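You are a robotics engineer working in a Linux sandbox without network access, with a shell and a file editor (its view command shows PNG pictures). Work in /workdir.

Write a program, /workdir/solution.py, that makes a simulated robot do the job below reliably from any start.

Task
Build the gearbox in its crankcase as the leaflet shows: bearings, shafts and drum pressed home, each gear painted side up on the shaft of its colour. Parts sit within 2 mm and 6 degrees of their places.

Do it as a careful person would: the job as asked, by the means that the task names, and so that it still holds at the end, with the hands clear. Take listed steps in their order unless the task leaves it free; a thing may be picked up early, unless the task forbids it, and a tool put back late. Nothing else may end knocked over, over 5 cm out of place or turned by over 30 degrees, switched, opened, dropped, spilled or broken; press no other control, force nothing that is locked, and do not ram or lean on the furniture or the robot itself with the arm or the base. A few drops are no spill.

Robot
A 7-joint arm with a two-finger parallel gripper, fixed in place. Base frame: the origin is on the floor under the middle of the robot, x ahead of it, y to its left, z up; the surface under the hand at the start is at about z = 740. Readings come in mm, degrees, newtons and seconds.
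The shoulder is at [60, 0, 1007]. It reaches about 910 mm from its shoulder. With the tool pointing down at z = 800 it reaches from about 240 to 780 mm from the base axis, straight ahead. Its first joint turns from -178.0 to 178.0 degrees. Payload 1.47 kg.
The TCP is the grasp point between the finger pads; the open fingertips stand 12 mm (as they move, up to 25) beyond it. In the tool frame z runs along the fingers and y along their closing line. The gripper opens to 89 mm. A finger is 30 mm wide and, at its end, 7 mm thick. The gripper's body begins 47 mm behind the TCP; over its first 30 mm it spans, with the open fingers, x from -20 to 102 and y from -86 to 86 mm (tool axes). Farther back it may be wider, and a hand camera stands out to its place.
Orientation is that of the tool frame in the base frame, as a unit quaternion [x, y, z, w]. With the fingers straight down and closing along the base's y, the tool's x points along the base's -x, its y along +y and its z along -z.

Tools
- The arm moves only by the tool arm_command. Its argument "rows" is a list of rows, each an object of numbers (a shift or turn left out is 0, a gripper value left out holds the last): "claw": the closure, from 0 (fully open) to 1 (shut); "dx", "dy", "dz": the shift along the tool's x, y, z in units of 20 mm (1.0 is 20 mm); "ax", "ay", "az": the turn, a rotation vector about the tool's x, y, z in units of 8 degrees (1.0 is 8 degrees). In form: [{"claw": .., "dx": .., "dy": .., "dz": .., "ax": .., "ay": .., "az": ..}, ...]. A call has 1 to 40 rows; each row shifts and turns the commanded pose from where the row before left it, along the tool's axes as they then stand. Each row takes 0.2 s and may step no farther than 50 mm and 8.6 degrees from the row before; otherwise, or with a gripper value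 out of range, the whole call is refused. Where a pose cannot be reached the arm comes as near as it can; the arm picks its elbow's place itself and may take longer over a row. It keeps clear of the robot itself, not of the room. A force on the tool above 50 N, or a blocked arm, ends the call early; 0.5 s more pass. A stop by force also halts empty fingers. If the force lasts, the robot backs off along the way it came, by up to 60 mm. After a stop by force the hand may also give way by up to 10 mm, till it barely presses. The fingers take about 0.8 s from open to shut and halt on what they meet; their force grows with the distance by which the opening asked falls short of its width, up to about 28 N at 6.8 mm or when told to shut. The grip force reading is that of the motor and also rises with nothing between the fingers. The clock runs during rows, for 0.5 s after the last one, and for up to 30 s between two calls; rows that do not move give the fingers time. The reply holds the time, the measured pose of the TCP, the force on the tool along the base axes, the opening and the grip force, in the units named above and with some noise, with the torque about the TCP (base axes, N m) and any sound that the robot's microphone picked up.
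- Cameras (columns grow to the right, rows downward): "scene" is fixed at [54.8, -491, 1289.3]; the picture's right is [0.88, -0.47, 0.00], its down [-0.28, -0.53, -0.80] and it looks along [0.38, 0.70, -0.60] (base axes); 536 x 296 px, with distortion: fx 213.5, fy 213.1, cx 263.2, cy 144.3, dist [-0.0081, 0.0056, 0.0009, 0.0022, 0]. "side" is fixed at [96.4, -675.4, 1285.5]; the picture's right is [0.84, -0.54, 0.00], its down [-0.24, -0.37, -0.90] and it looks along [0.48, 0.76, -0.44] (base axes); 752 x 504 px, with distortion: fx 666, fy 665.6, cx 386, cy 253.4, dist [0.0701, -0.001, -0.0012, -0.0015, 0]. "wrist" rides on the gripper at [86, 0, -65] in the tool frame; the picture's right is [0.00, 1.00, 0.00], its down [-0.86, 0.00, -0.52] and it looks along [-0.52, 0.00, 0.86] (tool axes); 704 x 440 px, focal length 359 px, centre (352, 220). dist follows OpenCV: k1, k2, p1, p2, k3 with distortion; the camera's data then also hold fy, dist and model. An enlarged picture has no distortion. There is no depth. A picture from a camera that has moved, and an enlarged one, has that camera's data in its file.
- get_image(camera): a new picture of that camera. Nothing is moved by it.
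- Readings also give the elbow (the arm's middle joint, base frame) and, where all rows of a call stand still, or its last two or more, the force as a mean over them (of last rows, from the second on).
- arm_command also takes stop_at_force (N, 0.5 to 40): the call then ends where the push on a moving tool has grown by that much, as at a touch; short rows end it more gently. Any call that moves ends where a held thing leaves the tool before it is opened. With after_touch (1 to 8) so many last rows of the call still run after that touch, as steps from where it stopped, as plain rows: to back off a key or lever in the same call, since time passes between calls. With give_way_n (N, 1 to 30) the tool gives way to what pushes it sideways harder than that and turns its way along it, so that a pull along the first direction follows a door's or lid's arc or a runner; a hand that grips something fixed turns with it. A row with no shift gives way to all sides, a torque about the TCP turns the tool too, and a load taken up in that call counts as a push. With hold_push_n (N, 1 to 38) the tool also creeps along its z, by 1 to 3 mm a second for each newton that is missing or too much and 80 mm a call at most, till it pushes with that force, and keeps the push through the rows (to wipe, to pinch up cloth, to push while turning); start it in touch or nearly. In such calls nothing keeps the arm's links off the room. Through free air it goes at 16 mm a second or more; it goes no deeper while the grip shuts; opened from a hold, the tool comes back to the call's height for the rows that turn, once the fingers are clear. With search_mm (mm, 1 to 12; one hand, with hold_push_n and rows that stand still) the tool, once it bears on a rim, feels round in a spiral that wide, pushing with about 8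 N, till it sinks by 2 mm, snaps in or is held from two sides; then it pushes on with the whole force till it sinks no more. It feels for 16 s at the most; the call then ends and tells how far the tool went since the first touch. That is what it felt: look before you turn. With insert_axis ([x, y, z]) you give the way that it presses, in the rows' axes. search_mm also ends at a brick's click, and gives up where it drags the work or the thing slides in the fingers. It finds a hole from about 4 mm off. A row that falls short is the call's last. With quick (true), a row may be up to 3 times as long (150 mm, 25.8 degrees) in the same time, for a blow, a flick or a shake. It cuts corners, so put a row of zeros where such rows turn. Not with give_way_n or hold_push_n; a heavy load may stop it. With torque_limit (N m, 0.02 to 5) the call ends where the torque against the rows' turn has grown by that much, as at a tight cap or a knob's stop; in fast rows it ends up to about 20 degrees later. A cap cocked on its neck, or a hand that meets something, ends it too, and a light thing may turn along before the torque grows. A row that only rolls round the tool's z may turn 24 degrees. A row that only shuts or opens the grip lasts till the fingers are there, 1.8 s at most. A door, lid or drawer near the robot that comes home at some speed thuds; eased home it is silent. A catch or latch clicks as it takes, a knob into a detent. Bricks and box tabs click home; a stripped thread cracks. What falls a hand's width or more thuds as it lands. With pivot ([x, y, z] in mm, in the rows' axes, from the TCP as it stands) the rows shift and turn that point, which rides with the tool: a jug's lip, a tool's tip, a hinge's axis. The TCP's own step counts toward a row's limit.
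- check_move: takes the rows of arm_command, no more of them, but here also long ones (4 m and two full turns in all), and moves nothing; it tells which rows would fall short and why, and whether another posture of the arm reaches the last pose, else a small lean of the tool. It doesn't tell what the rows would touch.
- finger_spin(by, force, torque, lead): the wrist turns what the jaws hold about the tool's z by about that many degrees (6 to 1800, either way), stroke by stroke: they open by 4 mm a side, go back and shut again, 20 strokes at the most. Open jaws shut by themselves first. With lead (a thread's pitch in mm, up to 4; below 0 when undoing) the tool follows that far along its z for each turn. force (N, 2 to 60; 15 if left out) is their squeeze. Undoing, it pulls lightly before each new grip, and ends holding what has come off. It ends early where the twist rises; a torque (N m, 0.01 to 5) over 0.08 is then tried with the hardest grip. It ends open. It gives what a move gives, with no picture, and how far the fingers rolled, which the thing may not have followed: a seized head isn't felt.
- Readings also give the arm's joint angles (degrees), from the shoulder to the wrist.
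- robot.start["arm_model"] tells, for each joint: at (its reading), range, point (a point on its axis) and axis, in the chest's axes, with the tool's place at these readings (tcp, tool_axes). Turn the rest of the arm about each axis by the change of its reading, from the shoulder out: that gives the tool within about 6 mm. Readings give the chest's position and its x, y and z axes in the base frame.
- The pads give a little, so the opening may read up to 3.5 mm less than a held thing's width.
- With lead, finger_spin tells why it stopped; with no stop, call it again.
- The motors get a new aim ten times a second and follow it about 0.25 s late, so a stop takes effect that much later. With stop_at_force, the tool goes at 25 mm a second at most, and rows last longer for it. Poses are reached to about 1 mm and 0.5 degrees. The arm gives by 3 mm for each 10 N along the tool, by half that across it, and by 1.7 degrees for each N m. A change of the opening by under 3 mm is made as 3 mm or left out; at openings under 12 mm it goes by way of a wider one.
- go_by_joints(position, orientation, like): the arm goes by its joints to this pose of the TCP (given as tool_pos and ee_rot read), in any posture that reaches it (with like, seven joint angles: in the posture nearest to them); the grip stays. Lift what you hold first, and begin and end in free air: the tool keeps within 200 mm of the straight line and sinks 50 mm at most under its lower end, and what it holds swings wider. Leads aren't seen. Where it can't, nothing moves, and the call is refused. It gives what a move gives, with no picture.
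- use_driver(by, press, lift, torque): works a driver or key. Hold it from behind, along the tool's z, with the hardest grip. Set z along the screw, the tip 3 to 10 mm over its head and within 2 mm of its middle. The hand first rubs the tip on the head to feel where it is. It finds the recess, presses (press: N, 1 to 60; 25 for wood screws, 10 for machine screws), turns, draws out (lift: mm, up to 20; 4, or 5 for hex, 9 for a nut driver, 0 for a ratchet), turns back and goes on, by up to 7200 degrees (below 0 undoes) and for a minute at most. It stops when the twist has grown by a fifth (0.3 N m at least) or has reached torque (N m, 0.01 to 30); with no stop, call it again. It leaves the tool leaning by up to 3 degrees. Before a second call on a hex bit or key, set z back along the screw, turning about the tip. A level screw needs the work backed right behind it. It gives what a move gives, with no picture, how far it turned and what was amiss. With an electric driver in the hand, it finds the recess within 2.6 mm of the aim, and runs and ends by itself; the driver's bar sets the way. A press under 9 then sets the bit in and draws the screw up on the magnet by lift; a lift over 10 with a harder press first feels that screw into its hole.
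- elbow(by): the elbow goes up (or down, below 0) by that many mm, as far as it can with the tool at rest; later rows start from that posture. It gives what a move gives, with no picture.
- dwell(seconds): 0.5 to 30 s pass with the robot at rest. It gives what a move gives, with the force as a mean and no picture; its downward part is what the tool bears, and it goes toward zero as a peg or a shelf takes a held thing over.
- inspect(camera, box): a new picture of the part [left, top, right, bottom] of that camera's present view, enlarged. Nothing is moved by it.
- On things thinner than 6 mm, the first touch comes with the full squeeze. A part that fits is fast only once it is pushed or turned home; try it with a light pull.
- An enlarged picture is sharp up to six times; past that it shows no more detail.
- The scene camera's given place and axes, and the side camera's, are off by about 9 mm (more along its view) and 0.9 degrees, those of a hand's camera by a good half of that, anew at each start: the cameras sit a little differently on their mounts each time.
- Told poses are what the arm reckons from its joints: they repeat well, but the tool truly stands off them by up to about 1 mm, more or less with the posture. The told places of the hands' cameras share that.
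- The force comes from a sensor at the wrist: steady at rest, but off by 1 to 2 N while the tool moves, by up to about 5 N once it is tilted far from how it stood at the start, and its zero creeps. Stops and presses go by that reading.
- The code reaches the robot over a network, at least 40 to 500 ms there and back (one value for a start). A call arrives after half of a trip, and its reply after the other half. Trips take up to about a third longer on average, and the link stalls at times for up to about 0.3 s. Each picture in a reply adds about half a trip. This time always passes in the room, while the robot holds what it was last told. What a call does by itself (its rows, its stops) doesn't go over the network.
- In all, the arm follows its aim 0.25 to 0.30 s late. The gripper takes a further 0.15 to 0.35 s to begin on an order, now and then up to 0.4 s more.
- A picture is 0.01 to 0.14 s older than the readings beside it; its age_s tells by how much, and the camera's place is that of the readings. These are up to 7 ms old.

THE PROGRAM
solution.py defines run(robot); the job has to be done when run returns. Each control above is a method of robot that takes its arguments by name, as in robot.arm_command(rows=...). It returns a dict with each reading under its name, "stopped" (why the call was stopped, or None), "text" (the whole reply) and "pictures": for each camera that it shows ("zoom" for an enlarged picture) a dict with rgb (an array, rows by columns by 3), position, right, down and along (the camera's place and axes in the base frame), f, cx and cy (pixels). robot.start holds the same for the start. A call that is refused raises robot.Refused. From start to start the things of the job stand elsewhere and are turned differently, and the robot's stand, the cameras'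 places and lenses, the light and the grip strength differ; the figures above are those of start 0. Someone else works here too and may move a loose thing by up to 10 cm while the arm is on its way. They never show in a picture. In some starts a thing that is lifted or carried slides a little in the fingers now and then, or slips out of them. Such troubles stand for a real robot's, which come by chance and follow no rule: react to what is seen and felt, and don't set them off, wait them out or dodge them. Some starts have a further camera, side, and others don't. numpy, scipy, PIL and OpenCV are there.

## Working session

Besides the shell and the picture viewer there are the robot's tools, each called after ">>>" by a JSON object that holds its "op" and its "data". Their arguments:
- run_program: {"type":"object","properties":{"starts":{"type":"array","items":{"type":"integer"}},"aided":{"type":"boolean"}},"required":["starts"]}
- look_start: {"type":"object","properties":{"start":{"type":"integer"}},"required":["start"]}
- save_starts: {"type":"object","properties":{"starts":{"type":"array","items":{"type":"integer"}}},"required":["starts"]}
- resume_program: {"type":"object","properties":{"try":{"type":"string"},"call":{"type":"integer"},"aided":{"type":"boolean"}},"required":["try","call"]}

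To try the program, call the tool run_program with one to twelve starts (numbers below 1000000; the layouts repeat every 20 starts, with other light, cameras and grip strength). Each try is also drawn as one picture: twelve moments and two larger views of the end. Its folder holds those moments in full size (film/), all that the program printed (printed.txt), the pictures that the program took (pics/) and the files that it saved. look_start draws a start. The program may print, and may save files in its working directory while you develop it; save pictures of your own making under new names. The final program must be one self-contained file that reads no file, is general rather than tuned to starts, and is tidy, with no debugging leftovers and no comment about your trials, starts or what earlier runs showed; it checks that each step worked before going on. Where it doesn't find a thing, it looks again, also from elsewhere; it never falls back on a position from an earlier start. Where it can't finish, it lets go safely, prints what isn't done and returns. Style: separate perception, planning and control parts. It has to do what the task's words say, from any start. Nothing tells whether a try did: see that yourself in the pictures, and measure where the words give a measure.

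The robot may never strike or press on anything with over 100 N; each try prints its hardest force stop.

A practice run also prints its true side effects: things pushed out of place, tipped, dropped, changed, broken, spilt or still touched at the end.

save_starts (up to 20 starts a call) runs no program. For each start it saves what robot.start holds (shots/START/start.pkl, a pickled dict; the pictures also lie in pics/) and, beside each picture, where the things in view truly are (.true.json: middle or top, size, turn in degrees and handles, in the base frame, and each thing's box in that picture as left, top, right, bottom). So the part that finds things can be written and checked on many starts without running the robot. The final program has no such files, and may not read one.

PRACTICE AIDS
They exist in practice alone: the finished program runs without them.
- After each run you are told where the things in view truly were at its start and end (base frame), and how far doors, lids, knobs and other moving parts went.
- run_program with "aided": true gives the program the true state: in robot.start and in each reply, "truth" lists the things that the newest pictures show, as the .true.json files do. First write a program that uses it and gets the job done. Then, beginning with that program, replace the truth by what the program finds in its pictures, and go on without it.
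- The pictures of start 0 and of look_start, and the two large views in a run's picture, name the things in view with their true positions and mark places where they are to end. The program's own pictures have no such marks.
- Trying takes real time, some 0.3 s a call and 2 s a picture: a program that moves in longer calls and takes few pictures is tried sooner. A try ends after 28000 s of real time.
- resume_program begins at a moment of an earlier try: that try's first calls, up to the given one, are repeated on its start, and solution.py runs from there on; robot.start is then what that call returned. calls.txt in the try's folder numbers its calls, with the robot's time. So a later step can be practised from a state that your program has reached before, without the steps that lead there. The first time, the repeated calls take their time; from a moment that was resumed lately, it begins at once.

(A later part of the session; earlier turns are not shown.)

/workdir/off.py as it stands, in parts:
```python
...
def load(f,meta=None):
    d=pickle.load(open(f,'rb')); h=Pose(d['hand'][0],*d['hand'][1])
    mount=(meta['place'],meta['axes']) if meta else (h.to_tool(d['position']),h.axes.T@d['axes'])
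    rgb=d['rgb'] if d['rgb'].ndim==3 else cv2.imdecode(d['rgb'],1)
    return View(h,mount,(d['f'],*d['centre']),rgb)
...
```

```bash
cd /workdir && cat src/d_plan.py
```

```text
# ======================================================================================
# Planning
# ======================================================================================

HOVER = 45.0            # over a grasp, to look before going down
SPARE_OPENING = 10.0    # the open fingers, beyond a part's width
ARM_LENGTH = 637.0      # from the shoulder to the wrist's last bend, with a margin


@dataclass
class Hold:
    """How a part sits in the fingers: its top in the tool frame, and the tool's lean that keeps it upright."""
    part: Part
    top: np.ndarray
    pitch: float
    roll: float = 0.0
    mark: Mark = None

    @classmethod
    def planned(cls, part, pitch):
        """The fingertips' lower corner goes down to the part's neck; a flat part is taken near that corner."""
        lean = math.radians(pitch)
        aside = 0.0 if part.shape == "shaft" else float(np.clip(0.5 * pitch, -8, 8))
        depth = part.neck - (15 - abs(aside)) * abs(math.sin(lean))
        top = np.array([aside, 0, tip_reach(part.width)]) + depth * Pose(np.zeros(3), 0, pitch).to_tool(UP)
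        return cls(part, top, pitch, 0.0, part.mark)

    @property
    def axis(self):
        return Pose(np.zeros(3), 0, self.pitch, self.roll).to_tool(UP)

    def pose(self, top, yaw):
        """The hand's pose that stands the part upright with its top there."""
        return Pose.putting(self.top, top, yaw, self.pitch, self.roll)

    def box(self):
        ends = np.array([self.top, self.top - self.part.height * self.axis])
        reach = [self.part.girth / 2, self.part.girth / 2, self.part.girth / 2 * abs(self.axis[0])]
        return ends.min(0) - reach, ends.max(0) + reach


def hand_boxes(opening, hold=None):
    """The hand as boxes in the tool frame, by their low and high corners; only the half with y above 0."""
    half, tip = opening / 2, tip_reach(opening)
    boxes = [((-15, half, tip - 38), (15, half + 7, tip)),
             ((-13, half, tip - 42), (13, half + 14, tip - 9)),
             ((-17, half, -47), (17, half + 22, tip - 36)),
             ((-20, 14, -77), (20, 56 + 0.34 * opening, tip - 55)),
             ((-20, 0, -77), (20, 53, -47)),
             ((20, 0, -110), (105, 48, -47)),
             ((-60, 0, -260), (50, 55, -77))]
    return np.array(boxes + ([hold.box()] if hold else []), float)


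def clearance(pose, boxes, points):
    """The least distance from the hand's boxes to any of the points."""
    local = pose.to_tool(points)
    local[:, 1] = np.abs(local[:, 1])
    local = local[(np.abs(local[:, 0]) < 130) & (local[:, 1] < 110) & (local[:, 2] < boxes[:, 1, 2].max() + 25)]
    outside = np.maximum(np.maximum(boxes[:, None, 0] - local, local - boxes[:, None, 1]), 0)
    return float(np.sqrt(np.min(np.sum(outside ** 2, -1), initial=25.0 ** 2)))


def hides(points, eye, target, radius=11.0):
    """Whether any of the points stands in the line of sight."""
    line = eye - target
    shares = np.clip((points - target) @ line / (line @ line), 0.05, 1)
    return bool(np.any(np.linalg.norm(points - target - shares[:, None] * line, axis=1) < radius))


def reachable(pose):
    """Whether the arm is long enough and its last joint stays within its range."""
    wrist = pose.to_base([0, 0, -247.0]) - SHOULDER
    along = wrist @ pose.axes[:, 2]
    stretch = math.hypot(along, math.sqrt(wrist @ wrist - along ** 2) - 76.0)
    return stretch < ARM_LENGTH and apart(pose.pos, SHOULDER) > 250 and 15 < pose.yaw - azimuth(pose.pos) < 345


def solid(corners, top):
    """Points on the walls and the lid of an upright solid with these corners at its foot."""
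    corners = np.array(corners, float)
    rim = np.concatenate([np.linspace(a, b, math.ceil(apart(a, b) / 4), endpoint=False)
                          for a, b in zip(corners, np.roll(corners, -1, 0))])
    middle, foot = corners.mean(0), corners[0, 2]
    walls = [rim + (z - foot) * UP for z in np.linspace(foot, top, math.ceil((top - foot) / 7) + 1)]
    rings = math.ceil(max(apart(corner, middle) for corner in corners) / 8)
    lid = [middle + (rim[::2] - middle) * share + (top - foot) * UP for share in np.arange(rings) / rings]
    return np.concatenate(walls + lid)


def post(top, width, height):
    return solid(top - height * UP + width / 2 * spokes(16), top[2])


def outline(seen):
    """Points on a part; a shaft is slim where it is gripped."""
    part = seen.part
    if part.shape != "shaft":
        return np.r_[post(seen.top - (part.height - min(part.height, GEAR_FACE + 1)) * UP, part.girth, GEAR_FACE),
                     post(seen.top, 2 * part.mark.outer, 1)]
    slim = part.neck + 2 if part is DRUM else part.height - 20
    return np.r_[post(seen.top, part.width + (part is not DRUM) * 2, slim), post(seen.top - slim * UP, part.girth, part.height - slim)]


class Bench:
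    """What stands where."""

    def __init__(self, case):
        self.case, self.rack, self.leaflet = case, None, None
        self.loose, self.fitted = [], {}

    @property
    def table(self):
        return self.case.origin[2] - CASE_FLOOR

    def slot(self, part):
        """Where a shaft's top is while it stands in the rack."""
        return self.rack.point(0, RACK_SLOTS[part], RACK_FOOT + part.height)

    def home(self, step):
        """Where a part's top is to end; a gear follows its shaft as that was seen to stand."""
        top = self.case.point(*SEATS[step.seat], step.rise + step.part.height)
        return at_height(self.shaft_top(step.seat), top[2]) if step.part.shape == "gear" else top

    def shaft_top(self, seat):
        return next(seen.top for step, seen in self.fitted.items() if step.seat == seat and step.part.shape == "shaft")

    def note(self, sightings):
        """Takes in new sightings of loose parts; a gear that is clearly seen elsewhere has been moved."""
        for seen in sightings:
            if self.is_free(seen.top):
                self.loose = [old for old in self.loose if old.part.shape == "shaft" or not self._outdates(seen, old)]
                if all(apart(old.top, seen.top) > 15 for old in self.loose):
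                    self.loose.append(seen)

    @staticmethod
    def _outdates(seen, old):
        if apart(seen.top, old.top) <= 15:
            return seen.score > min(old.score, 0.8)
        return seen.part == old.part and seen.part.shape == "gear" and seen.score > 0.8

    def forget(self, seen):
        self.loose = [old for old in self.loose if old is not seen]

    def is_free(self, point):
        """Whether a point is on the open table, rather than in the case or on the leaflet."""
        corners = np.float32([self.case.point(*corner)[:2] for corner in CASE_OUTLINE])
        if cv2.pointPolygonTest(corners, (float(point[0]), float(point[1])), False) >= 0:
            return False
        if self.leaflet is None:
            return True
        behind, aside = ((point - self.leaflet.origin) @ heading(self.leaflet.yaw + angle) for angle in (0, 90))
        return behind < 0 or abs(aside) > LEAFLET_WIDTH / 2 + 0.5 * behind

    def obstacles(self, without=None, case=True):
        """Points on everything that the hand has to keep off."""
        clouds = [outline(seen) for seen in self.loose + list(self.fitted.values()) if seen is not without]
        if case:
            clouds.append(solid([self.case.point(x, y, -CASE_FLOOR) for x, y in CASE_OUTLINE], self.case.origin[2] + CASE_WALL))
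        if self.rack:
            clouds.append(solid([self.rack.point(x, y) for x, y in RACK_OUTLINE], self.table + RACK_HEIGHT))
        if self.leaflet:
            side, up = np.mgrid[-LEAFLET_WIDTH / 2 - 15:LEAFLET_WIDTH / 2 + 16:9, 0:LEAFLET_HEIGHT + 1:9].reshape(2, -1, 1)
            clouds.append(self.leaflet.point(LEAFLET_LEAN * up - 5, side, up))
        return np.concatenate(clouds + [np.zeros((1, 3))])


def nearby(points, centre, reach=220.0):
    return points[np.hypot(*(points[:, :2] - centre[:2]).T) < reach]


def plan_release(bench, step, hold, yaw):
    """The lowest pose at which the hand can open with the part over its home, and how far short of home that is."""
    home = hold.pose(bench.home(step), yaw)
    points = nearby(bench.obstacles(case=False), home.pos)
    if step.part.shape == "bearing":
        return home, 0.0
    boxes = hand_boxes(step.part.width + 7), hand_boxes(step.part.width)
    for short in np.arange(0, 60, 1.0):
        if all(clearance(home.raised(short), shape, points) > 0.9 for shape in boxes):
            return home.raised(short), short
    return home.raised(60), 60.0


def plan_placing(bench, step, hold):
    """The yaw at which to fit a part that is held like this, or None if the hand has no room."""
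    allowed = {"bearing": 0, "gear": 6, "shaft": 0}[step.part.shape]
    if step.part.shape == "bearing" and abs(hold.pitch) > 12:
        return None
    for yaw in bench.case.yaw + np.array([90, 270]):
        pose, short = plan_release(bench, step, hold, yaw)
        if short <= allowed and reachable(pose):
            return float(yaw)
    return None


@dataclass
class Grasp:
    hold: Hold
    pose: Pose
    opening: float
    room: float


def plan_grasp(bench, seen, eye, usable=lambda hold: True):
    """The most upright grasp with room round it that leaves the part in sight of the camera at eye, or None."""
    part, points = seen.part, nearby(bench.obstacles(without=seen), seen.top)
    best, best_worth = None, -math.inf
    for pitch in sorted(range(-32, 33, 2), key=abs):
        if 14 - 0.35 * abs(pitch) < best_worth:
            break
        hold = Hold.planned(part, pitch)
        poses = [hold.pose(seen.top, yaw) for yaw in range(-60, 420, 6)]
        poses = [pose for pose in poses if reachable(pose) and reachable(pose.raised(HOVER + 15))]
        if not poses or not usable(hold):
            continue
        for pose, spare in itertools.product(poses, (SPARE_OPENING, 6.0)):
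            room = clearance(pose, hand_boxes(part.width + spare), points)
            worth = min(room, 9.0) + 0.5 * spare - 0.35 * abs(pitch) - 0.012 * abs(pose.yaw - bench.case.yaw - 90)
            if room > 1.5 and worth > best_worth and not hides(points, pose.raised(HOVER).to_base(eye), seen.top):
                best, best_worth = Grasp(hold, pose, part.width + spare, room), worth
    return best


def plan_look(bench, target, eye, near_yaw):
    """A pose from which the camera at eye has a clear, slanting view of what is round a point."""
    points = nearby(bench.obstacles(), target, 300)
    screens = points[(np.hypot(*(points - target)[:, :2].T) > 13) & (points[:, 2] > target[2] + 4)]
    poses = []
    for distance, yaw in itertools.product((150, 180, 210, 250), range(-60, 420, 15)):
        place = target + distance * (math.cos(0.55) * UP - math.sin(0.55) * heading(yaw))
        poses.append((0.5 * distance + abs(yaw - near_yaw), Pose.putting(eye, place, yaw)))
    free = (pose for _, pose in sorted(poses, key=lambda entry: entry[0])
            if reachable(pose) and clearance(pose, hand_boxes(FULL_OPENING), points) > 12)
    return next((pose for pose in free if not hides(screens, pose.to_base(eye), target, 14)), None)


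def plan_parking(bench, near):
    """A free spot of the table, within easy reach and not far from a point."""
    points = bench.obstacles()
    spots = [at_height(SHOULDER + radius * heading(angle), bench.table)
             for radius in range(400, 601, 20) for angle in range(-30, 42, 3)]
    return max(spots, key=lambda spot: min(np.hypot(*(points[:, :2] - spot[:2]).T).min(), 75.0) - 0.03 * apart(spot, near))


def drawn_in(pose, z, pull):
    """The pose lifted to z and drawn towards the shoulder by pull, or by as much more as the reach asks."""
    pose, inward = pose.at(at_height(pose.pos, max(z, pose.pos[2]))), -heading(azimuth(pose.pos))
    return next(filter(reachable, (pose.shifted(more * inward) for more in range(pull, pull + 150, 5))), pose)


def plan_path(bench, start, goal, boxes):
    """Poses that lead up, across and down to the goal, no higher than the things on the way ask."""
    points = bench.obstacles()
    low = max(start.pos[2], goal.pos[2])
    for rise, pull in sorted(itertools.product(range(0, 200, 15), (0, 60, 120)), key=sum):
        across = [drawn_in(start, low + rise, 0), drawn_in(start, low + rise, pull),
                  drawn_in(goal, low + rise, pull), drawn_in(goal, low + rise, 0)]
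        way = [pose for first, second in zip(across, across[1:]) for pose in first.steps_to(second, 15, 8)]
        if all(reachable(pose) and clearance(pose, boxes, points) > 12 for pose in way):
            return across + [goal]
    return [drawn_in(start, low + 120, 0), drawn_in(start, low + 180, 100), drawn_in(goal, low + 180, 100), drawn_in(goal, low + 120, 0), goal]
```

```bash
cd /workdir && cat src/e_control.py; cat dev.py; cat sum.sh; cat off.py
```

```text
# ======================================================================================
# Control
# ======================================================================================

PRESS_LIMIT = 46.0
STIFFNESS = 1.25    # of the arm pushing down at the case, in N for each mm


class Setback(Exception):
    """A try went wrong in a way that another try may mend."""


class Unfinished(Exception):
    """The job cannot go on."""


class Arm:
    """Moves the hand to poses of the base frame, and keeps the last readings."""

    def __init__(self, robot):
        self.robot, self.claw = robot, 0.0
        self._read(robot.start, 180.0)
        self.aim = self.pose

    def _read(self, reply, near_yaw):
        self.pose = Pose.from_axes(reply["tool_pos"], Rotation.from_quat(reply["ee_rot"]).as_matrix(), near_yaw)
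        self.force, self.opening = np.array(reply["ft_force"], float), reply["grip_width"]
        self.stopped, self.snapped = reply.get("stopped"), "snap" in reply.get("text", "")

    def _send(self, path, **options):
        rows = []
        for start, end in zip([self.aim] + path, path):
            shift = start.to_tool(end.pos) / 20.0
            spin = Rotation.from_matrix(start.axes.T @ end.axes).as_rotvec(degrees=True) / 8.0
            rows.append(dict(zip(("claw", "dx", "dy", "dz", "ax", "ay", "az"), map(float, (self.claw, *shift, *spin)))))
        self._read(self.robot.arm_command(rows=rows, **options), path[-1].yaw)
        self.aim = self.pose if self.stopped else path[-1]

    def jump(self, pose, like):
        quaternion = Rotation.from_matrix(pose.axes).as_quat()
        self._read(self.robot.go_by_joints(position=pose.pos.tolist(), orientation=quaternion.tolist(), like=like), pose.yaw)
        self.aim = pose

    def _follow(self, poses, step, rest):
        path = []
        for start, end in zip((self.aim,) + poses, poses):
            if np.linalg.norm(end.pos - start.pos) + np.abs(end.angles - start.angles).sum() > 0.01:
                path += start.steps_to(end, step, 8.0) + [end]
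        path += [poses[-1]] * (rest if path else max(rest, 1))
        for first in range(0, len(path), 40):
            self._send(path[first:first + 40])
            if self.stopped:
                raise Setback(f"a move ended early: {self.stopped}")
            if np.linalg.norm(self.pose.pos - self.aim.pos) > 25:
                self.aim = self.pose
                raise Setback("a move fell short")

    def move(self, *poses, step=30.0, rest=3):
        """Goes through free air, with a pause at each corner so that none is cut, and mends what it is off by."""
        self._follow(poses, step, rest)
        if np.linalg.norm(self.pose.pos - self.aim.pos) > 1.3 or np.abs(self.pose.angles - self.aim.angles).max() > 0.8:
            self.rest()
            self.aim = self.pose
            self._follow(poses[-1:], step, rest)
        self.aim = self.aim.towards(self.pose, 0.2)

    def feel(self, shift, force, step=1.5):
        """Creeps along a shift; tells whether it was stopped on the way."""
        start = self.aim
        path = start.steps_to(start.shifted(shift), max(step, np.linalg.norm(shift) / 39), 8.0)
        self._send(path, stop_at_force=force)
        if self.stopped:
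            self.aim = start.shifted(shift * ((self.pose.pos - start.pos) @ shift) / (shift @ shift))
        return bool(self.stopped)

    def rest(self, rows=3):
        self._send([self.aim] * rows)

    def search(self, radius, force):
        """Feels round for a hole with what the hand holds."""
        start, zero = self.aim, self.force
        self._send([start] * 3, hold_push_n=force, search_mm=radius, insert_axis=(start.axes.T @ -UP).tolist())
        self.aim = start.at(self.pose.pos + max(self.force[2] - zero[2], 0.0) / STIFFNESS * self._into_work())
        self._ease_off()

    def _into_work(self):
        """The arm yields outwards under an upward load, so a straight push also draws in."""
        return -UP - 0.43 * heading(azimuth(self.aim.pos))

    def _ease_off(self):
        self._send([self.aim.towards(self.aim.at(self.pose.pos), share) for share in (0.5, 1, 1, 1)])

    def set_opening(self, opening):
        """Sets the opening for the next move."""
        self.claw = float(np.clip(1 - opening / FULL_OPENING, 0, 1))

    def open_to(self, opening):
        self.set_opening(opening)
        self.rest(4)

    def press(self):
        """Pushes down, following the side force, until a snap or the force limit. Tells whether it snapped."""
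        zero, snapped = self.force, self.snapped
        for _ in range(16):
            push = self.force - zero
            if snapped or push[2] > PRESS_LIMIT - 1.5:
                break
            depth = float(np.clip((PRESS_LIMIT - push[2]) / 2.2, 1.0, 4.0))
            end = self.aim.shifted(depth * self._into_work() + 0.3 * at_height(push, 0))
            self._send([self.aim.towards(end, share) for share in (1 / 3, 2 / 3, 1, 1)])
            snapped = self.snapped
            if self.stopped:
                break
        self._ease_off()
        return snapped


class Builder:
    """Carries out the leaflet's steps, and checks each before the next."""
    SURVEY = (-2, -20, -38, 16, 34, 52)
    CALIBRATION = ((180, (-30, 0, 125)), (270, (50, 0, 115)), (270, (-70, -20, 190)),
                   (90, (-80, 10, 130)), (90, (60, 10, 200)), (90, (30, 10, 105)))

    def __init__(self, robot):
        self.arm = Arm(robot)
        self.camera = HandCamera(robot, self.arm)
        self.bench, self.hold = None, None

    # ---- getting about

    def go(self, goal, opening=None):
        """Goes to a pose clear of everything, setting the opening on the way."""
        boxes = hand_boxes(max(self.arm.opening, opening or 0), self.hold)
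        path = plan_path(self.bench, self.arm.aim, goal, boxes)
        if opening is not None:
            if path[0].pos[2] > self.arm.aim.pos[2] + 1:
                self.arm.move(path[0], rest=0)
            self.arm.set_opening(opening)
        self.arm.move(*path)

    @staticmethod
    def lookout(angle, radius=540.0):
        return Pose(at_height(SHOULDER + radius * heading(angle), TABLE_HEIGHT + 280), angle + 90, -15)

    def look_round(self, radius=540.0):
        """Wide pictures of the whole table."""
        self.arm.set_opening(FULL_OPENING)
        views = []
        for angle in sorted(self.SURVEY, key=lambda angle: angle * (1 if azimuth(self.arm.pose.pos) < 7 else -1)):
            self.arm.move(self.lookout(angle, radius), step=40, rest=2)
            views.append(self.camera.wide())
        return views

    # ---- finding the case, the rack and the parts

    def survey(self):
        self.arm.jump(Pose([480, 0, TABLE_HEIGHT + 280], 90), like=[0, 0, 0, 110, 0, 70, 90])
        views = []
        for radius in (540, 470, 600):
            views += self.look_round(radius)
            case = find_case(views, TABLE_HEIGHT + CASE_FLOOR)
            if case:
                break
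        else:
            raise Unfinished("the crankcase was not found")
        self.bench = bench = Bench(case)
        self.measure_case()
        views = [view.remounted(self.camera.mount) for view in views]
        for radius in (500, 580, None):
            bench.rack = find_rack(views, bench.table)
            if bench.rack or radius is None:
                break
            self.go(self.lookout(0))
            views += self.look_round(radius)
        if bench.rack is None:
            raise Unfinished("the rack of shafts was not found")
        bench.loose = [Sighting(part, bench.slot(part)) for part in RACK_SLOTS]
        self.take_stock(views)

    def take_stock(self, views):
        bench = self.bench
        bench.leaflet = find_leaflet(views, bench.table)
        bench.loose = [seen for seen in bench.loose if seen.part.shape == "shaft"]
        found = distinct([seen for view in views for seen in find_flat_parts(view, view.middle(bench.table), 330)])
        bench.note(reversed(found))

    def see_dots(self, reach):
        case = self.bench.case
        view = self.camera.zoom(case.point(0, -2), 62)
        fits = {colour: measure_mark(view, Mark(colour, 0, DOT_RADIUS), case.point(0, y), reach) for colour, y in CASE_DOTS.items()}
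        return view, {colour: fit.centre for colour, fit in fits.items() if fit}

    def place_case(self, dots):
        row = dots["blue"] - dots["red"]
        yaw = math.degrees(math.atan2(-row[0], row[1]))
        self.bench.case = Frame(np.mean([dots[colour] - y * heading(yaw + 90) for colour, y in CASE_DOTS.items()], 0), yaw)

    def measure_case(self):
        """Calibrates the camera on the case's three dots, and finds the height of its floor by a light touch."""
        arm, bench, sightings = self.arm, self.bench, []
        guesses = {colour: bench.case.point(0, y) for colour, y in CASE_DOTS.items()}
        arm.move(self.lookout(azimuth(bench.case.origin)), step=40, rest=0)
        for yaw, offset in self.CALIBRATION:
            arm.move(Pose(bench.case.point(*offset), bench.case.yaw + yaw), rest=4)
            view, dots = self.see_dots(22)
            sightings += [(view, colour, view.project(dot)) for colour, dot in dots.items()]
        dots, misfit = self.camera.calibrate(sightings, guesses, bench.case.origin[2])
        if len(sightings) < 12 or misfit > 1.0:
            raise Unfinished("the camera could not be calibrated")
        self.place_case(dots)

        between_seats = bench.case.point(*np.mean([SEATS["yellow"], SEATS["blue"]], 0), SEAT_RIM)
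        touch = Pose.putting([0, 0, tip_reach(9)], between_seats, bench.case.yaw + 90)
        arm.set_opening(9)
        arm.move(touch.raised(60), touch.raised(12))
        if not arm.feel(-22 * UP, 3, step=0.7):
            raise Unfinished("the crankcase is not at the height at which it was seen")
        arm.rest()
        floor = arm.pose.pos[2] - tip_reach(9) - SEAT_RIM
        self.place_case(self.camera.calibrate(sightings, guesses, floor)[0])

        arm.move(touch.raised(30), rest=0)
        arm.set_opening(FULL_OPENING)
        arm.move(Pose(bench.case.point(33, 3, 95), bench.case.yaw + 90), rest=5)
        dots = self.see_dots(4)[1]
        if len(dots) == len(CASE_DOTS):
            self.place_case(dots)

    def locate(self, part):
        """The best sighting of a part; without one, the table is searched afresh."""
        for radius in (540, 470, 600, None):
            known = [seen for seen in self.bench.loose if seen.part == part]
            if known:
                return max(known, key=lambda seen: seen.score)
            if radius is None:
                raise Unfinished(f"the {part.name} was not found")
            self.go(self.lookout(azimuth(self.arm.pose.pos), radius))
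            self.take_stock(self.look_round(radius))

    def look_closely(self, seen):
        """Measures a part from just above it, and notes what lies round it. Gives the fit of its mark, or None."""
        bench, part = self.bench, seen.part
        if part is DRUM:
            return Fit(seen.top, UP, part.mark, 1.0)
        if part.shape == "shaft":
            return measure_mark(self.camera.zoom(seen.top, 13), part.mark, seen.top, 7)
        view = self.camera.wide()
        around = find_flat_parts(view, at_height(seen.top, bench.table), 150)
        bench.note([other for other in around if apart(other.top, seen.top) > 15])
        view = self.camera.zoom(seen.top, part.girth / 2 + 10)
        here = find_flat_parts(view, at_height(seen.top, bench.table), 10)
        if here and here[0].part == part:
            return measure_mark(view, part.mark, here[0].top, 3)
        bench.forget(seen)
        bench.note([other for other in around + here if apart(other.top, seen.top) <= 15 and other.score > 0.8][-1:])
        return None

    # ---- taking a part

    def fetch(self, step):
        """Picks up the part of a step in a way that lets the hand fit it."""
        def usable(hold):
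            return plan_placing(self.bench, step, hold) is not None

        eye = self.camera.mount[0]
        for _ in range(8):
            seen = self.locate(step.part)
            grasp = plan_grasp(self.bench, seen, eye, usable) or plan_grasp(self.bench, seen, eye)
            if grasp is None:
                raise Unfinished(f"there is no room to take the {step.part.name}")
            if not self.take(seen, grasp):
                continue
            if usable(self.hold):
                return
            self.park()
        raise Unfinished(f"the {step.part.name} could not be picked up")

    def take(self, seen, grasp):
        arm, bench, part = self.arm, self.bench, seen.part
        self.go(grasp.pose.raised(HOVER), max(grasp.opening, 45))
        fit = self.look_closely(seen)
        if fit is None:
            bench.forget(seen)
            return False
        pose, seen.top = grasp.pose.shifted(fit.centre - seen.top), fit.centre
        if clearance(pose, hand_boxes(grasp.opening), bench.obstacles(without=seen)) < min(grasp.room - 1.5, 3.0):
            return False
        arm.set_opening(grasp.opening)
        arm.move(pose.raised(part.neck + 8))
        if arm.feel(pose.pos - arm.aim.pos, 6, step=4) and arm.pose.pos[2] > pose.pos[2] + 2:
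            arm.move(pose.raised(HOVER))
            return False
        arm.open_to(0)
        if abs(arm.opening - part.width + 0.7) > 2.2:
            arm.open_to(grasp.opening)
            arm.move(pose.raised(HOVER))
            bench.forget(seen)
            return False
        self.hold = replace(grasp.hold, top=arm.pose.to_tool(fit.centre) * [1, 0, 1], mark=fit.mark)
        bench.forget(seen)
        arm.feel(14 * UP, 15, step=2.5)
        self.check_grip()
        arm.move(pose.raised(HOVER), rest=0)
        return True

    def check_grip(self):
        if self.arm.opening < self.hold.part.width - 4:
            raise Setback(f"the {self.hold.part.name} left the fingers")

    def check_hold(self):
        """Looks at the part in the fingers, and takes any slide into account."""
        self.check_grip()
        hold = self.hold
        if hold.part is DRUM:
            self.camera.zoom(self.arm.pose.to_base(hold.top), 16)
            return
        view = self.camera.zoom(self.arm.pose.to_base(hold.top), hold.mark.outer + 9)
        top, axis = view.hand.to_base(hold.top), view.hand.axes @ hold.axis
        fit = measure_mark(view, hold.mark, top, 9, axis, free="place")
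        if fit is None:
            raise Setback(f"the {hold.part.name} cannot be made out in the fingers")
        centre = fit.centre
        if abs((centre - top) @ axis) < 1.0:
            centre = view.on_plane(view.project(centre), top, axis)
        self.hold = replace(hold, top=view.hand.to_tool(centre))

    def park(self):
        """Sets the held part down on a free spot of the table."""
        hold, spot = self.hold, plan_parking(self.bench, self.arm.pose.pos)
        pose = hold.pose(spot + hold.part.height * UP, azimuth(spot) + 90)
        self.go(pose.raised(15))
        self.arm.feel(-22 * UP, 4)
        self.let_go()
        self.bench.loose.append(Sighting(hold.part, spot + hold.part.height * UP))

    def let_go(self, spare=SPARE_OPENING):
        part, self.hold = self.hold.part, None
        self.arm.open_to(part.width + spare)
        self.arm.move(self.arm.aim.raised(part.neck + 15))

    # ---- fitting a part

    def hover_over(self, step, yaw, height):
        """Brings the held part to that height over its home, lined up by a fresh look at it."""
        top = self.bench.home(step) + height * UP
        self.go(self.hold.pose(top, yaw).raised(4))
        self.check_hold()
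        self.arm.move(self.hold.pose(top, yaw))

    def short_of_home(self, step):
        return self.arm.pose.to_base(self.hold.top)[2] - self.bench.home(step)[2]

    def press_on_top(self, step):
        """Presses a part that stands in its seat with the nearly shut fingertips."""
        opening = 8 if step.part.shape == "bearing" else 0
        touch = Pose.putting([0, 0, tip_reach(opening)], self.bench.home(step), self.bench.case.yaw + 90)
        self.go(touch.raised(14), opening)
        self.arm.feel(-16 * UP, 4, step=1.0)
        snapped = self.arm.snapped or self.arm.press()
        self.arm.move(touch.raised(25))
        return snapped

    def fit_bearing(self, step, yaw):
        self.hover_over(step, yaw, SEAT_RIM + 5)
        self.arm.feel(-(SEAT_RIM + 5) * UP, 6, step=1.0)
        self.check_grip()
        if self.short_of_home(step) > SEAT_RIM - 1.5:
            self.arm.search(4, 10)
        self.let_go()
        return self.press_on_top(step)

    def fit_shaft(self, step, yaw):
        self.hover_over(step, yaw, BEARING.height + 6)
        self.arm.feel(-(BEARING.height + 8) * UP, 6, step=1.0)
        self.check_grip()
        if self.short_of_home(step) > 5:
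            self.arm.search(6, 10)
        if self.short_of_home(step) > 5:
            raise Setback(f"the {step.part.name} did not go into its seat")
        snapped = self.arm.press()
        self.let_go()
        return snapped or self.press_on_top(step)

    def fit_gear(self, step, yaw):
        arm = self.arm
        shaft = self.bench.shaft_top(step.seat)[2] - (self.bench.home(step)[2] - step.part.height)
        self.hover_over(step, yaw, shaft + 5)
        release = plan_release(self.bench, step, self.hold, yaw)[0]
        for _ in range(4):
            if not arm.feel((release.pos[2] - arm.aim.pos[2]) * UP, 8, step=3) or arm.pose.pos[2] < release.pos[2] + 2:
                break
            self.check_grip()
            arm.search(3, 8)
        if self.short_of_home(step) > shaft - 6:
            raise Setback(f"the {step.part.name} did not go onto its shaft")
        self.let_go(7)
        return True

    def see_home(self, step):
        """Where a fitted part's top is seen, or None if it is not at its home."""
        home = self.bench.home(step)
        if step.part is DRUM:
            self.camera.zoom(home, 25)
            return home
        if step.part.shape == "gear":
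            self.go(plan_look(self.bench, home, self.camera.mount[0], self.arm.aim.yaw))
        view = self.camera.zoom(home, step.part.girth / 2 + 5)
        fit = fit_mark(view, step.part.mark, home) if step.part.shape == "gear" else measure_mark(view, step.part.mark, home, 3)
        return fit.centre if fit and fit.share > 0.25 and apart(fit.centre, home) < 1.6 else None

    def carry_out(self, step):
        for _ in range(5):
            try:
                if self.hold is None:
                    self.fetch(step)
                yaw = plan_placing(self.bench, step, self.hold) or self.bench.case.yaw + 90
                done = {"bearing": self.fit_bearing, "shaft": self.fit_shaft, "gear": self.fit_gear}[step.part.shape](step, yaw)
                self.bench.fitted[step] = seen = Sighting(step.part, self.bench.home(step))
                top = self.see_home(step)
                if top is None or not done:
                    raise Unfinished(f"the {step.part.name} is not seen to be home")
                seen.top = top
                return
            except Setback as setback:
                print(f"Trying again: {setback}.")
                if self.hold and self.arm.opening < self.hold.part.width - 4:
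                    self.hold = None
                self.arm.move(self.arm.pose.raised(20))
        raise Unfinished(f"the {step.part.name} could not be fitted")

    def withdraw(self):
        if self.hold:
            self.park()
        if self.bench:
            self.go(self.lookout(0, 420), FULL_OPENING)

    def build(self):
        try:
            self.survey()
            for step in STEPS:
                self.carry_out(step)
            print("The gearbox is built.")
        except (Unfinished, Setback) as reason:
            left = [step.part.name for step in STEPS if not self.bench or step not in self.bench.fitted]
            print(f"Stopped: {reason}. Not fitted: {', '.join(left)}.")
        self.withdraw()


def run(robot):
    Builder(robot).build()


# ---- dev harness
import pickle as _pk, functools as _ft, traceback as _tb
_LOG=open('log.txt','w'); _VIEWS=[]; _CTX=['']
def _f(x):
    if isinstance(x,np.ndarray): return str(np.round(x,2).tolist()).replace(' ','')
    if isinstance(x,(float,np.floating)): return '%.2f'%x
    if isinstance(x,Pose): return 'P%s%s'%(_f(x.pos.round(1)),_f(x.angles.round(1)))
    if isinstance(x,Part): return x.name.replace(' gear with ','').replace(' teeth','')
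    if isinstance(x,Step): return _f(x.part)+'>'+x.seat
    if isinstance(x,Sighting): return 'S(%s %s %.2f)'%(_f(x.part),_f(x.top.round(1)),x.score)
    if isinstance(x,Mark): return 'M%.2f/%.2f'%(x.inner,x.outer)
    if isinstance(x,Fit): return 'Fit(%s %s %.2f)'%(_f(x.centre),_f(x.mark),x.share)
    if isinstance(x,Hold): return 'H(%s p%.1f r%.1f)'%(_f(x.top),x.pitch,x.roll)
    if isinstance(x,Grasp): return 'G(%s o%.0f c%.1f)'%(_f(x.pose),x.opening,x.room)
    if isinstance(x,Frame): return 'F(%s %.2f)'%(_f(x.origin),x.yaw)
    if isinstance(x,(list,tuple)): return '['+' '.join(map(_f,x))+']'
    if isinstance(x,(View,Builder,Bench)): return ''
    return str(x)[:80]
def log(*a): print(*[x if isinstance(x,str) else _f(x) for x in a],file=_LOG,flush=True)
class Rec:
    def __init__(s,r): s._r=r; s.start=r.start; s.Refused=r.Refused; s.n=0; s.T={}
    def __getattr__(s,k):
        def f(**kw):
            s.n+=1; r=getattr(s._r,k)(**kw); s.last=r
            o=' '.join('%s=%s'%(a[:6],_f(b)) for a,b in kw.items() if a not in('rows','camera','box','position','orientation','like','insert_axis'))
            if 'rows' in kw: o+=' n%d'%len(kw['rows'])
            if 'tool_pos' in r and k not in('inspect','get_image'):
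                p=Pose.from_axes(r['tool_pos'],Rotation.from_quat(r['ee_rot']).as_matrix(),180)
                extra=[l for l in r['text'].split('\n') if not l.startswith(('time_s','tool_pos','ee_rot','ft_force','moment','grip_w','grasp_f','joint','elbow','chest','stopped in row'))]
                log('  #%d'%s.n,'%.0f'%r['time_s'],k[:3],o,p,'F',np.array(r['ft_force']),'w',r['grip_width'],(r['stopped'] or '')[:90],*extra)
            else: log('  #%d'%s.n,k[:3])
            for t in r.get('truth',[]):
                st=(tuple(t['centre']),t['tilt'])
                if t['name']!='gearbox bearing' and s.T.get(t['name'],st)!=st: log('     truth',t['name'],str(t['centre']),'tilt',str(t['tilt']))
                s.T[t['name']]=st
            return r
        return f
def keep(tag,v):
    _VIEWS.append(tag); _pk.dump(dict(tag=tag,position=v.position,axes=v.axes,f=v.f,centre=v.centre,rgb=cv2.imencode('.png',v.rgb)[1].ravel(),hand=(v.hand.pos,v.hand.angles),hold=_B and _B[0].hold and (_B[0].hold.top,_B[0].hold.pitch)),open('v%03d_%s.pkl'%(len(_VIEWS),tag),'wb')); log('    view',str(len(_VIEWS)),tag); return v
_B=[]
def _trace(owner,name,show=True):
    g=owner[name] if isinstance(owner,dict) else getattr(owner,name)
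    def w(*a,**k):
        if show and not isinstance(owner,dict): log('>',name,*a)
        _CTX.append(name)
        try: r=g(*a,**k)
        except Exception as e: log('<',name,'RAISED',repr(e)); raise
        finally: _CTX.pop()
        if name in('check_hold','take'): log('<',name,r,a[0].hold)
        elif name in('measure_case',): log('<',name,a[0].bench.case,a[0].camera.mount[0])
        elif name in('take_stock',): log('<',name,a[0].bench.rack,a[0].bench.leaflet,a[0].bench.loose)
        elif r is not None or not show: log('<',name,r)
        return r
    if isinstance(owner,dict): owner[name]=w
    else: setattr(owner,name,w)
for _n in [n for n,v in vars(Builder).items() if callable(v) and not isinstance(v,staticmethod) and n[0]!='_' and n not in('go','build','check_grip','see_dots','place_case','short_of_home','look_round','let_go')]: _trace(Builder,_n,_n not in('look_closely','see_home','locate'))
_trace(globals(),'measure_mark',False); _trace(Arm,'press',False)
_v=HandCamera._view
HandCamera._view=lambda s,p: keep(_CTX[-1],_v(s,p))
def run(robot):
    b=Builder(Rec(robot)); _B.append(b)
    try: b.build()
    except Exception: log(_tb.format_exc()); print(_tb.format_exc()[-600:])
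#!/bin/bash
# one line a step: holds, stops, searches, snaps
for d in "$@"; do echo "== $d"; python3 - $d <<'P'
import re,sys
L=open(sys.argv[1]+'/log.txt').read().split('\n'); cur=None; out=[]; h0=None; fmax=0
import os
V=os.environ.get('V')
for l in L:
    if l.startswith('> carry_out'): cur=[l.split(None,2)[2],False]; out.append(cur); continue
    if cur is None:
        if 'RAISED' in l or 'Error' in l: print(l)
        continue
    m=re.match(r'< take True H\(\[(.*?)\] p(\S+)',l)
    if m: h0=[float(x) for x in m[1].split(',')]+[float(m[2])]; cur.append('p%s'%m[2])
    m=re.match(r'< check_hold \S+ H\(\[(.*?)\] p(\S+)',l)
    if m and h0:
        h=[float(x) for x in m[1].split(',')]+[float(m[2])]; d=[a-b for a,b in zip(h,h0)]
        cur.append('d(%.1f %.1f %.1f %.0f)'%tuple(d))
        if max(map(abs,d[:3]))>1 or abs(d[3])>1.5: cur[1]=True
    if l.startswith('< take False'): cur.append('MISS'); cur[1]=True
    if 'RAISED' in l and ('!'+l[l.index('RAISED')+7:][:110]) not in cur: cur.append('!'+l[l.index('RAISED')+7:][:110]); cur[1]=True
    if 'search=' in l: cur.append('search'+(re.search(r'touch: (.*)',l) or [0,''])[1][:24].replace(' ','')); cur[1]|=bool(V)
    m=re.search(r'F \[\S+,\S+,(\S+?)\].*heard: (.*)',l)
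    if m: cur.append('%s@%s'%(m[2][:30],m[1])); cur[1]|=not m[2].startswith('snap')
    if l.startswith('< press False'): cur.append('NOSNAP'); cur[1]=True
    if l.startswith(('> take_stock','> park','> rescue','> turn_over','> stand_up')): cur.append(l.split()[1].upper()); cur[1]=True
    if l.startswith('< see_home None'): cur.append('NOTHOME'); cur[1]=True
    if 'Error' in l: cur.append(l); cur[1]=True
for c in out:
    if c[1] or V: print('  ',c[0],' '.join(c[2:]))
print('   steps',len(out),'searches',sum('search=' in l for l in L))
P
done
import glob,pickle,os,sys,time
for f in sorted(glob.glob('/workdir/src/*.py')): exec(compile(open(f).read(),f,'exec'))
from PIL import Image
def load(f,meta=None):
    d=pickle.load(open(f,'rb')); h=Pose(d['hand'][0],*d['hand'][1])
    mount=(meta['place'],meta['axes']) if meta else (h.to_tool(d['position']),h.axes.T@d['axes'])
    rgb=d['rgb'] if d['rgb'].ndim==3 else cv2.imdecode(d['rgb'],1)
    return View(h,mount,(d['f'],*d['centre']),rgb)
def tile(ims,cols,name,scale=1):
    h=max(i.shape[0] for i in ims); w=max(i.shape[1] for i in ims); rows=-(-len(ims)//cols)
    o=np.zeros((rows*h,cols*w,3),np.uint8)
    for k,i in enumerate(ims):
        if i.ndim==2: i=np.dstack([i]*3)
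        o[k//cols*h:k//cols*h+i.shape[0],k%cols*w:k%cols*w+i.shape[1]]=i
    if scale!=1: o=cv2.resize(o,None,fx=scale,fy=scale,interpolation=cv2.INTER_AREA)
    Image.fromarray(o).save('/workdir/tmp/'+name+'.png')
def kind(t):
    n=t['name']
    if 'gear' not in n or t['size'][2]>20: return None
    if 'bearing' in n: return BEARING
    return min([p for p in FLAT_PARTS if p.shape=='gear' and p.mark.colour in n.replace('-',' ').split()],key=lambda p:abs(p.width-t['size'][0]))
```

```bash
cd /workdir; ls runs; ls runs/011_start49 | head -20; grep -n "heard" runs/011_start49/log.txt | cut -c1-260
```

```text
002_start0
003_start0
004_start0
005_start0
006_start0
007_start0
008_start21
008_start22
008_start23
008_start24
008_start25
008_start26
008_start27
008_start28
008_start29
008_start33
008_start35
008_start38
009_start41
010_start42
010_start43
010_start44
010_start45
011_start46
011_start47
011_start48
011_start49
011_start50
011_start51
calls.txt
film
film.png
log.txt
pics
printed.txt
solution.py
v001_survey.pkl
v002_survey.pkl
v003_survey.pkl
v004_survey.pkl
v005_survey.pkl
v006_survey.pkl
v007_measure_case.pkl
v008_measure_case.pkl
v009_measure_case.pkl
v010_measure_case.pkl
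v011_measure_case.pkl
v012_measure_case.pkl
v013_measure_case.pkl
139:  #66 132 arm  n4 P[633.3,74.6,820.4][90.0,-0.0,-1.1] F [-0.9,-0.4,24.2] w 8.80  heard: snap
246:  #126 248 arm  n4 P[633.9,36.9,820.3][90.2,-0.0,-1.1] F [-4.0,-0.5,27.8] w 7.60  heard: snap
284:  #144 283 arm  n4 P[634.8,74.5,881.1][89.8,0.1,-0.7] F [2.1,0.0,12.9] w 11.10  heard: snap
319:  #160 328 arm hold_p=10 search=6 n3 P[635.3,37.7,876.6][89.6,-1.8,0.2] F [-0.9,-0.3,0.4] w 12.80 stopped in row 3: it sank and bears again, or is held from two sides; the commanded pose i mean force: [-1.45, -0.36, 6.55] the tool went since the first touc
```

```bash
cd /workdir && sed -n 305,335p runs/011_start49/log.txt | cut -c1-420; grep -h "search=" runs/01*/log.txt | sed -E 's/.*w [0-9.]+ //' | sed -E 's/mean force: \[[^]]*\]//; s/[-0-9.]+/N/g' | sort | uniq -c; grep -h -o "heard: .*" runs/01*/log.txt | sort | uniq -c
```

```text
  #153 300 arm  n4 P[739.1,-190.3,836.4][138.1,-1.8,-0.1] F [-0.1,-0.2,0.2] w 12.80  mean force: [-0.03, -0.14, 0.31]
  #154 302 arm stop_a=15 n6 P[739.2,-190.4,850.4][138.1,-1.8,-0.1] F [-0.4,-0.2,-0.9] w 12.80 
  #155 303 arm  n3 P[739.1,-190.3,881.0][138.1,-1.8,-0.1] F [-0.2,-0.3,-1.3] w 12.80 
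< take True H([0.56,-0.0,5.62] p-2.0 r0.0)
> fit_shaft  countershaft>yellow 89.99
> hover_over  countershaft>yellow 89.99 16.00
  #156 308 arm  n18 P[634.8,37.7,896.4][89.8,-2.1,-0.0] F [0.0,-0.1,-1.1] w 12.80  mean force: [-0.02, -0.15, -1.29]
> check_hold 
  #157 ins
    view 44 check_hold
< measure_mark Fit([634.63,37.34,890.75] M0.00/5.31 1.00)
< check_hold None H([0.52,0.17,5.62] p-2.0 r0.0)
  #158 310 arm  n5 P[634.9,37.7,892.3][89.8,-2.1,-0.0] F [-0.3,-0.3,-1.3] w 12.80  mean force: [-0.22, -0.2, -1.34]
  #159 313 arm stop_a=6 n18 P[635.1,37.9,883.8][89.8,-2.1,-0.0] F [0.0,-0.1,-1.2] w 12.80 stopped in row 13: the force on the tool changed by as much as was asked; the commanded po
  #160 328 arm hold_p=10 search=6 n3 P[635.3,37.7,876.6][89.6,-1.8,0.2] F [-0.9,-0.3,0.4] w 12.80 stopped in row 3: it sank and bears again, or is held from two sides; the commanded pose i mean force: [-1.45, -0.36, 6.55] the tool went since the first touch: [-0.4, -0.1, -1.9] heard: snap
  #161 329 arm  n4 P[635.4,37.7,876.6][89.5,-1.7,0.2] F [-2.6,-0.1,-1.0] w 12.80  mean force: [-2.67, -0.06, -0.99]
  #162 331 arm  n4 P[635.3,37.7,876.6][89.5,-1.7,0.1] F [-0.6,-0.5,4.1] w 12.80 
  #163 332 arm  n4 P[635.2,37.7,876.6][89.6,-1.7,-0.1] F [-0.3,-0.7,8.0] w 12.80 
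  #164 334 arm  n4 P[635.1,37.7,876.6][89.7,-1.7,-0.2] F [-0.9,-0.1,13.2] w 12.80 
  #165 335 arm  n4 P[635.0,37.7,876.5][89.7,-1.7,-0.6] F [-2.3,-0.6,18.7] w 12.80 
  #166 337 arm  n4 P[635.0,37.7,876.5][89.7,-1.7,-0.7] F [-3.9,-1.0,24.2] w 12.80 
  #167 338 arm  n4 P[634.8,37.7,876.5][89.7,-1.6,-1.1] F [-1.9,-0.4,28.5] w 12.80 
  #168 340 arm  n4 P[634.8,37.6,876.4][89.7,-1.6,-1.5] F [-0.1,-0.9,33.0] w 13.20 
  #169 342 arm  n4 P[634.8,37.5,876.4][89.7,-1.6,-1.5] F [-3.2,-0.2,39.2] w 13.20 
  #170 343 arm  n4 P[634.7,37.6,876.4][89.7,-1.6,-1.6] F [-2.8,-0.4,41.4] w 13.20 
  #171 345 arm  n4 P[634.7,37.6,876.4][89.7,-1.5,-1.7] F [-2.2,-0.7,43.7] w 13.20 
  #172 346 arm  n4 P[635.5,37.6,876.3][89.7,-1.6,0.2] F [-2.4,0.1,-3.7] w 12.80  mean force: [-1.18, 0.01, -2.5]
< press False
  #173 348 arm  n4 P[635.9,37.8,878.0][89.7,-1.6,0.2] F [-0.1,-0.3,0.2] w 23.10  mean force: [-0.63, -0.2, -0.47]
  #174 350 arm  n6 P[636.2,37.7,913.3][89.7,-1.6,0.2] F [-0.2,-0.1,0.4] w 23.10  mean force: [-0.29, -0.23, 0.45]
  #175 352 arm  n3 P[636.1,37.7,913.3][89.7,-1.6,0.2] F [-0.3,-0.3,0.3] w 23.10  mean force: [-0.21, -0.22, 0.34]
      2   the tool went since the first touch: [N, N, N]
     12 stopped in row N: it sank and bears again, or is held from two sides; the commanded pose i  the tool went since the first touch: [N, N, N]
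      1 stopped in row N: it sank and bears again, or is held from two sides; the commanded pose i  the tool went since the first touch: [N, N, N] heard: snap
     50 heard: snap
      1 heard: thud
```

```bash
cd /workdir && V=1 ./sum.sh runs/011_start50 runs/011_start48; cat runs/011_start50/printed.txt; python3 -c "
import json
d=json.load(open('shots/0/pics/000_scene.true.json'))
for t in (d if isinstance(d,list) else d['things']): print({k:v for k,v in t.items() if k!='box'})
" | cut -c1-220
```

```text
== runs/011_start50
   bearing>blue p0.0 d(-0.0 -0.1 0.0 0) snap@19.1
   bearing>yellow p0.0 d(0.1 -0.1 0.0 0) snap@24.3
   mainshaft>blue p0.0 d(0.3 -0.2 0.0 0) snap@20.7
   countershaft>yellow p-2.0 d(-0.1 -0.1 0.0 0) search[5.3,-2.2,-1.8] snap@20.9
   yellow37>yellow p20.0 d(0.8 -0.6 -0.3 0) search[-0.6,-2.2,-53.8]
   yellow32>yellow p0.0 d(-0.2 -0.2 0.0 0)
   yellow28>yellow p0.0 d(0.0 -0.1 0.0 0)
   yellow24>yellow p4.0 d(-0.0 -0.1 0.0 0)
   blue18>blue p0.0 d(0.3 -0.1 0.0 0) search[-0.8,-0.2,-40.8]
   blue22>blue p0.0 d(-0.2 -0.1 0.0 0)
   blue26>blue MISS p0.0 d(0.0 -0.1 0.0 0)
   kick-start spindle>red p-4.0 d(-0.5 -0.2 -0.0 0) search[-2.0,2.4,-1.5] snap@16.6
   red20>red p0.0 d(-0.1 -0.2 0.0 0)
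   shift drum>drum p-10.0 d(0.0 0.0 0.0 0) snap@15.9
   steps 14 searches 4
== runs/011_start48
   bearing>blue p0.0 d(0.0 0.0 0.0 0) snap@35.3
   bearing>yellow p0.0 d(-0.2 -0.0 0.0 0) snap@30.7
   mainshaft>blue p0.0 d(-0.1 -0.0 0.0 0) snap@21.8
   countershaft>yellow p-2.0 d(-0.2 -0.1 0.0 0) snap@17.6
   yellow37>yellow p2.0 d(0.4 -0.0 -0.0 0)
   yellow32>yellow p0.0 d(0.0 -0.0 0.0 0)
   yellow28>yellow p0.0 d(-0.4 -0.0 0.0 0)
   yellow24>yellow p0.0 d(-0.3 -0.0 0.0 0)
   blue18>blue p0.0 d(-0.3 0.0 0.0 0)
   blue22>blue p0.0 d(-0.2 0.0 0.0 0)
   blue26>blue !Setback('a move ended early: stopped in row 3: the held thing left the tool; the commanded pose is now the mea TAKE_STOCK p0.0 d(-0.5 0.0 0.0 0)
   kick-start spindle>red p-4.0 d(0.0 -0.0 0.0 0) snap@16.9
   red20>red p0.0 thud@0.4 !Setback('a move ended early: stopped in row 9: the held thing left the tool; the commanded pose is now the mea TAKE_STOCK p0.0 d(-0.3 -0.0 0.0 0)
   shift drum>drum p-10.0 d(0.0 0.0 0.0 0) snap@31.7
   steps 14 searches 0
The gearbox is built.
{'name': 'biggest yellow-ringed gear', 'centre': [729.0, 323.0, 746.0], 'size': [55.0, 55.0, 12.0], 'yaw': -121.0, 'tilt': 0, 'foot_top_z': [740.0, 752.0]}
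{'name': 'big yellow-ringed gear', 'centre': [517.0, 132.0, 746.0], 'size': [48.0, 48.0, 12.0], 'yaw': -128.0, 'tilt': 0, 'foot_top_z': [740.0, 752.0]}
{'name': 'small yellow-ringed gear', 'centre': [585.0, 210.0, 746.0], 'size': [42.0, 42.0, 12.0], 'yaw': -95.0, 'tilt': 0, 'foot_top_z': [740.0, 752.0]}
{'name': 'smallest yellow-ringed gear', 'centre': [510.0, 366.0, 746.0], 'size': [36.0, 36.0, 12.0], 'yaw': -124.0, 'tilt': 0, 'foot_top_z': [740.0, 752.0]}
{'name': 'small blue-ringed gear', 'centre': [609.0, -93.0, 746.0], 'size': [27.0, 27.0, 12.0], 'yaw': -81.0, 'tilt': 0, 'foot_top_z': [740.0, 752.0]}
{'name': 'medium blue-ringed gear', 'centre': [538.0, 280.0, 746.0], 'size': [33.0, 33.0, 12.0], 'yaw': -55.0, 'tilt': 0, 'foot_top_z': [740.0, 752.0]}
{'name': 'big blue-ringed gear', 'centre': [532.0, -48.0, 746.0], 'size': [39.0, 39.0, 12.0], 'yaw': -76.0, 'tilt': 0, 'foot_top_z': [740.0, 752.0]}
{'name': 'red-ringed gear', 'centre': [676.0, -320.0, 746.0], 'size': [30.0, 30.0, 12.0], 'yaw': -88.0, 'tilt': 0, 'foot_top_z': [740.0, 752.0]}
{'name': 'gearbox bearing', 'centre': [686.0, -114.0, 745.0], 'size': [32.0, 32.0, 10.0], 'yaw': -112.0, 'tilt': 0, 'foot_top_z': [740.0, 750.0]}
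{'name': 'gearbox bearing', 'centre': [452.0, -139.0, 745.0], 'size': [32.0, 32.0, 10.0], 'yaw': -71.0, 'tilt': 0, 'foot_top_z': [740.0, 750.0]}
{'name': 'mainshaft', 'centre': [740.0, -140.0, 793.0], 'size': [19.0, 19.0, 97.0], 'yaw': -90.0, 'tilt': 0, 'foot_top_z': [744.0, 842.0]}
{'name': 'countershaft', 'centre': [740.0, -190.0, 787.0], 'size': [20.0, 20.0, 85.0], 'yaw': -90.0, 'tilt': 0, 'foot_top_z': [744.0, 830.0]}
{'name': 'kick-start spindle', 'centre': [740.0, -240.0, 778.0], 'size': [20.0, 20.0, 68.0], 'yaw': -90.0, 'tilt': 0, 'foot_top_z': [744.0, 812.0]}
{'name': 'shift drum', 'centre': [740.0, -295.0, 782.0], 'size': [34.0, 33.0, 76.0], 'yaw': -90.0, 'tilt': 0, 'foot_top_z': [744.0, 820.0]}
```

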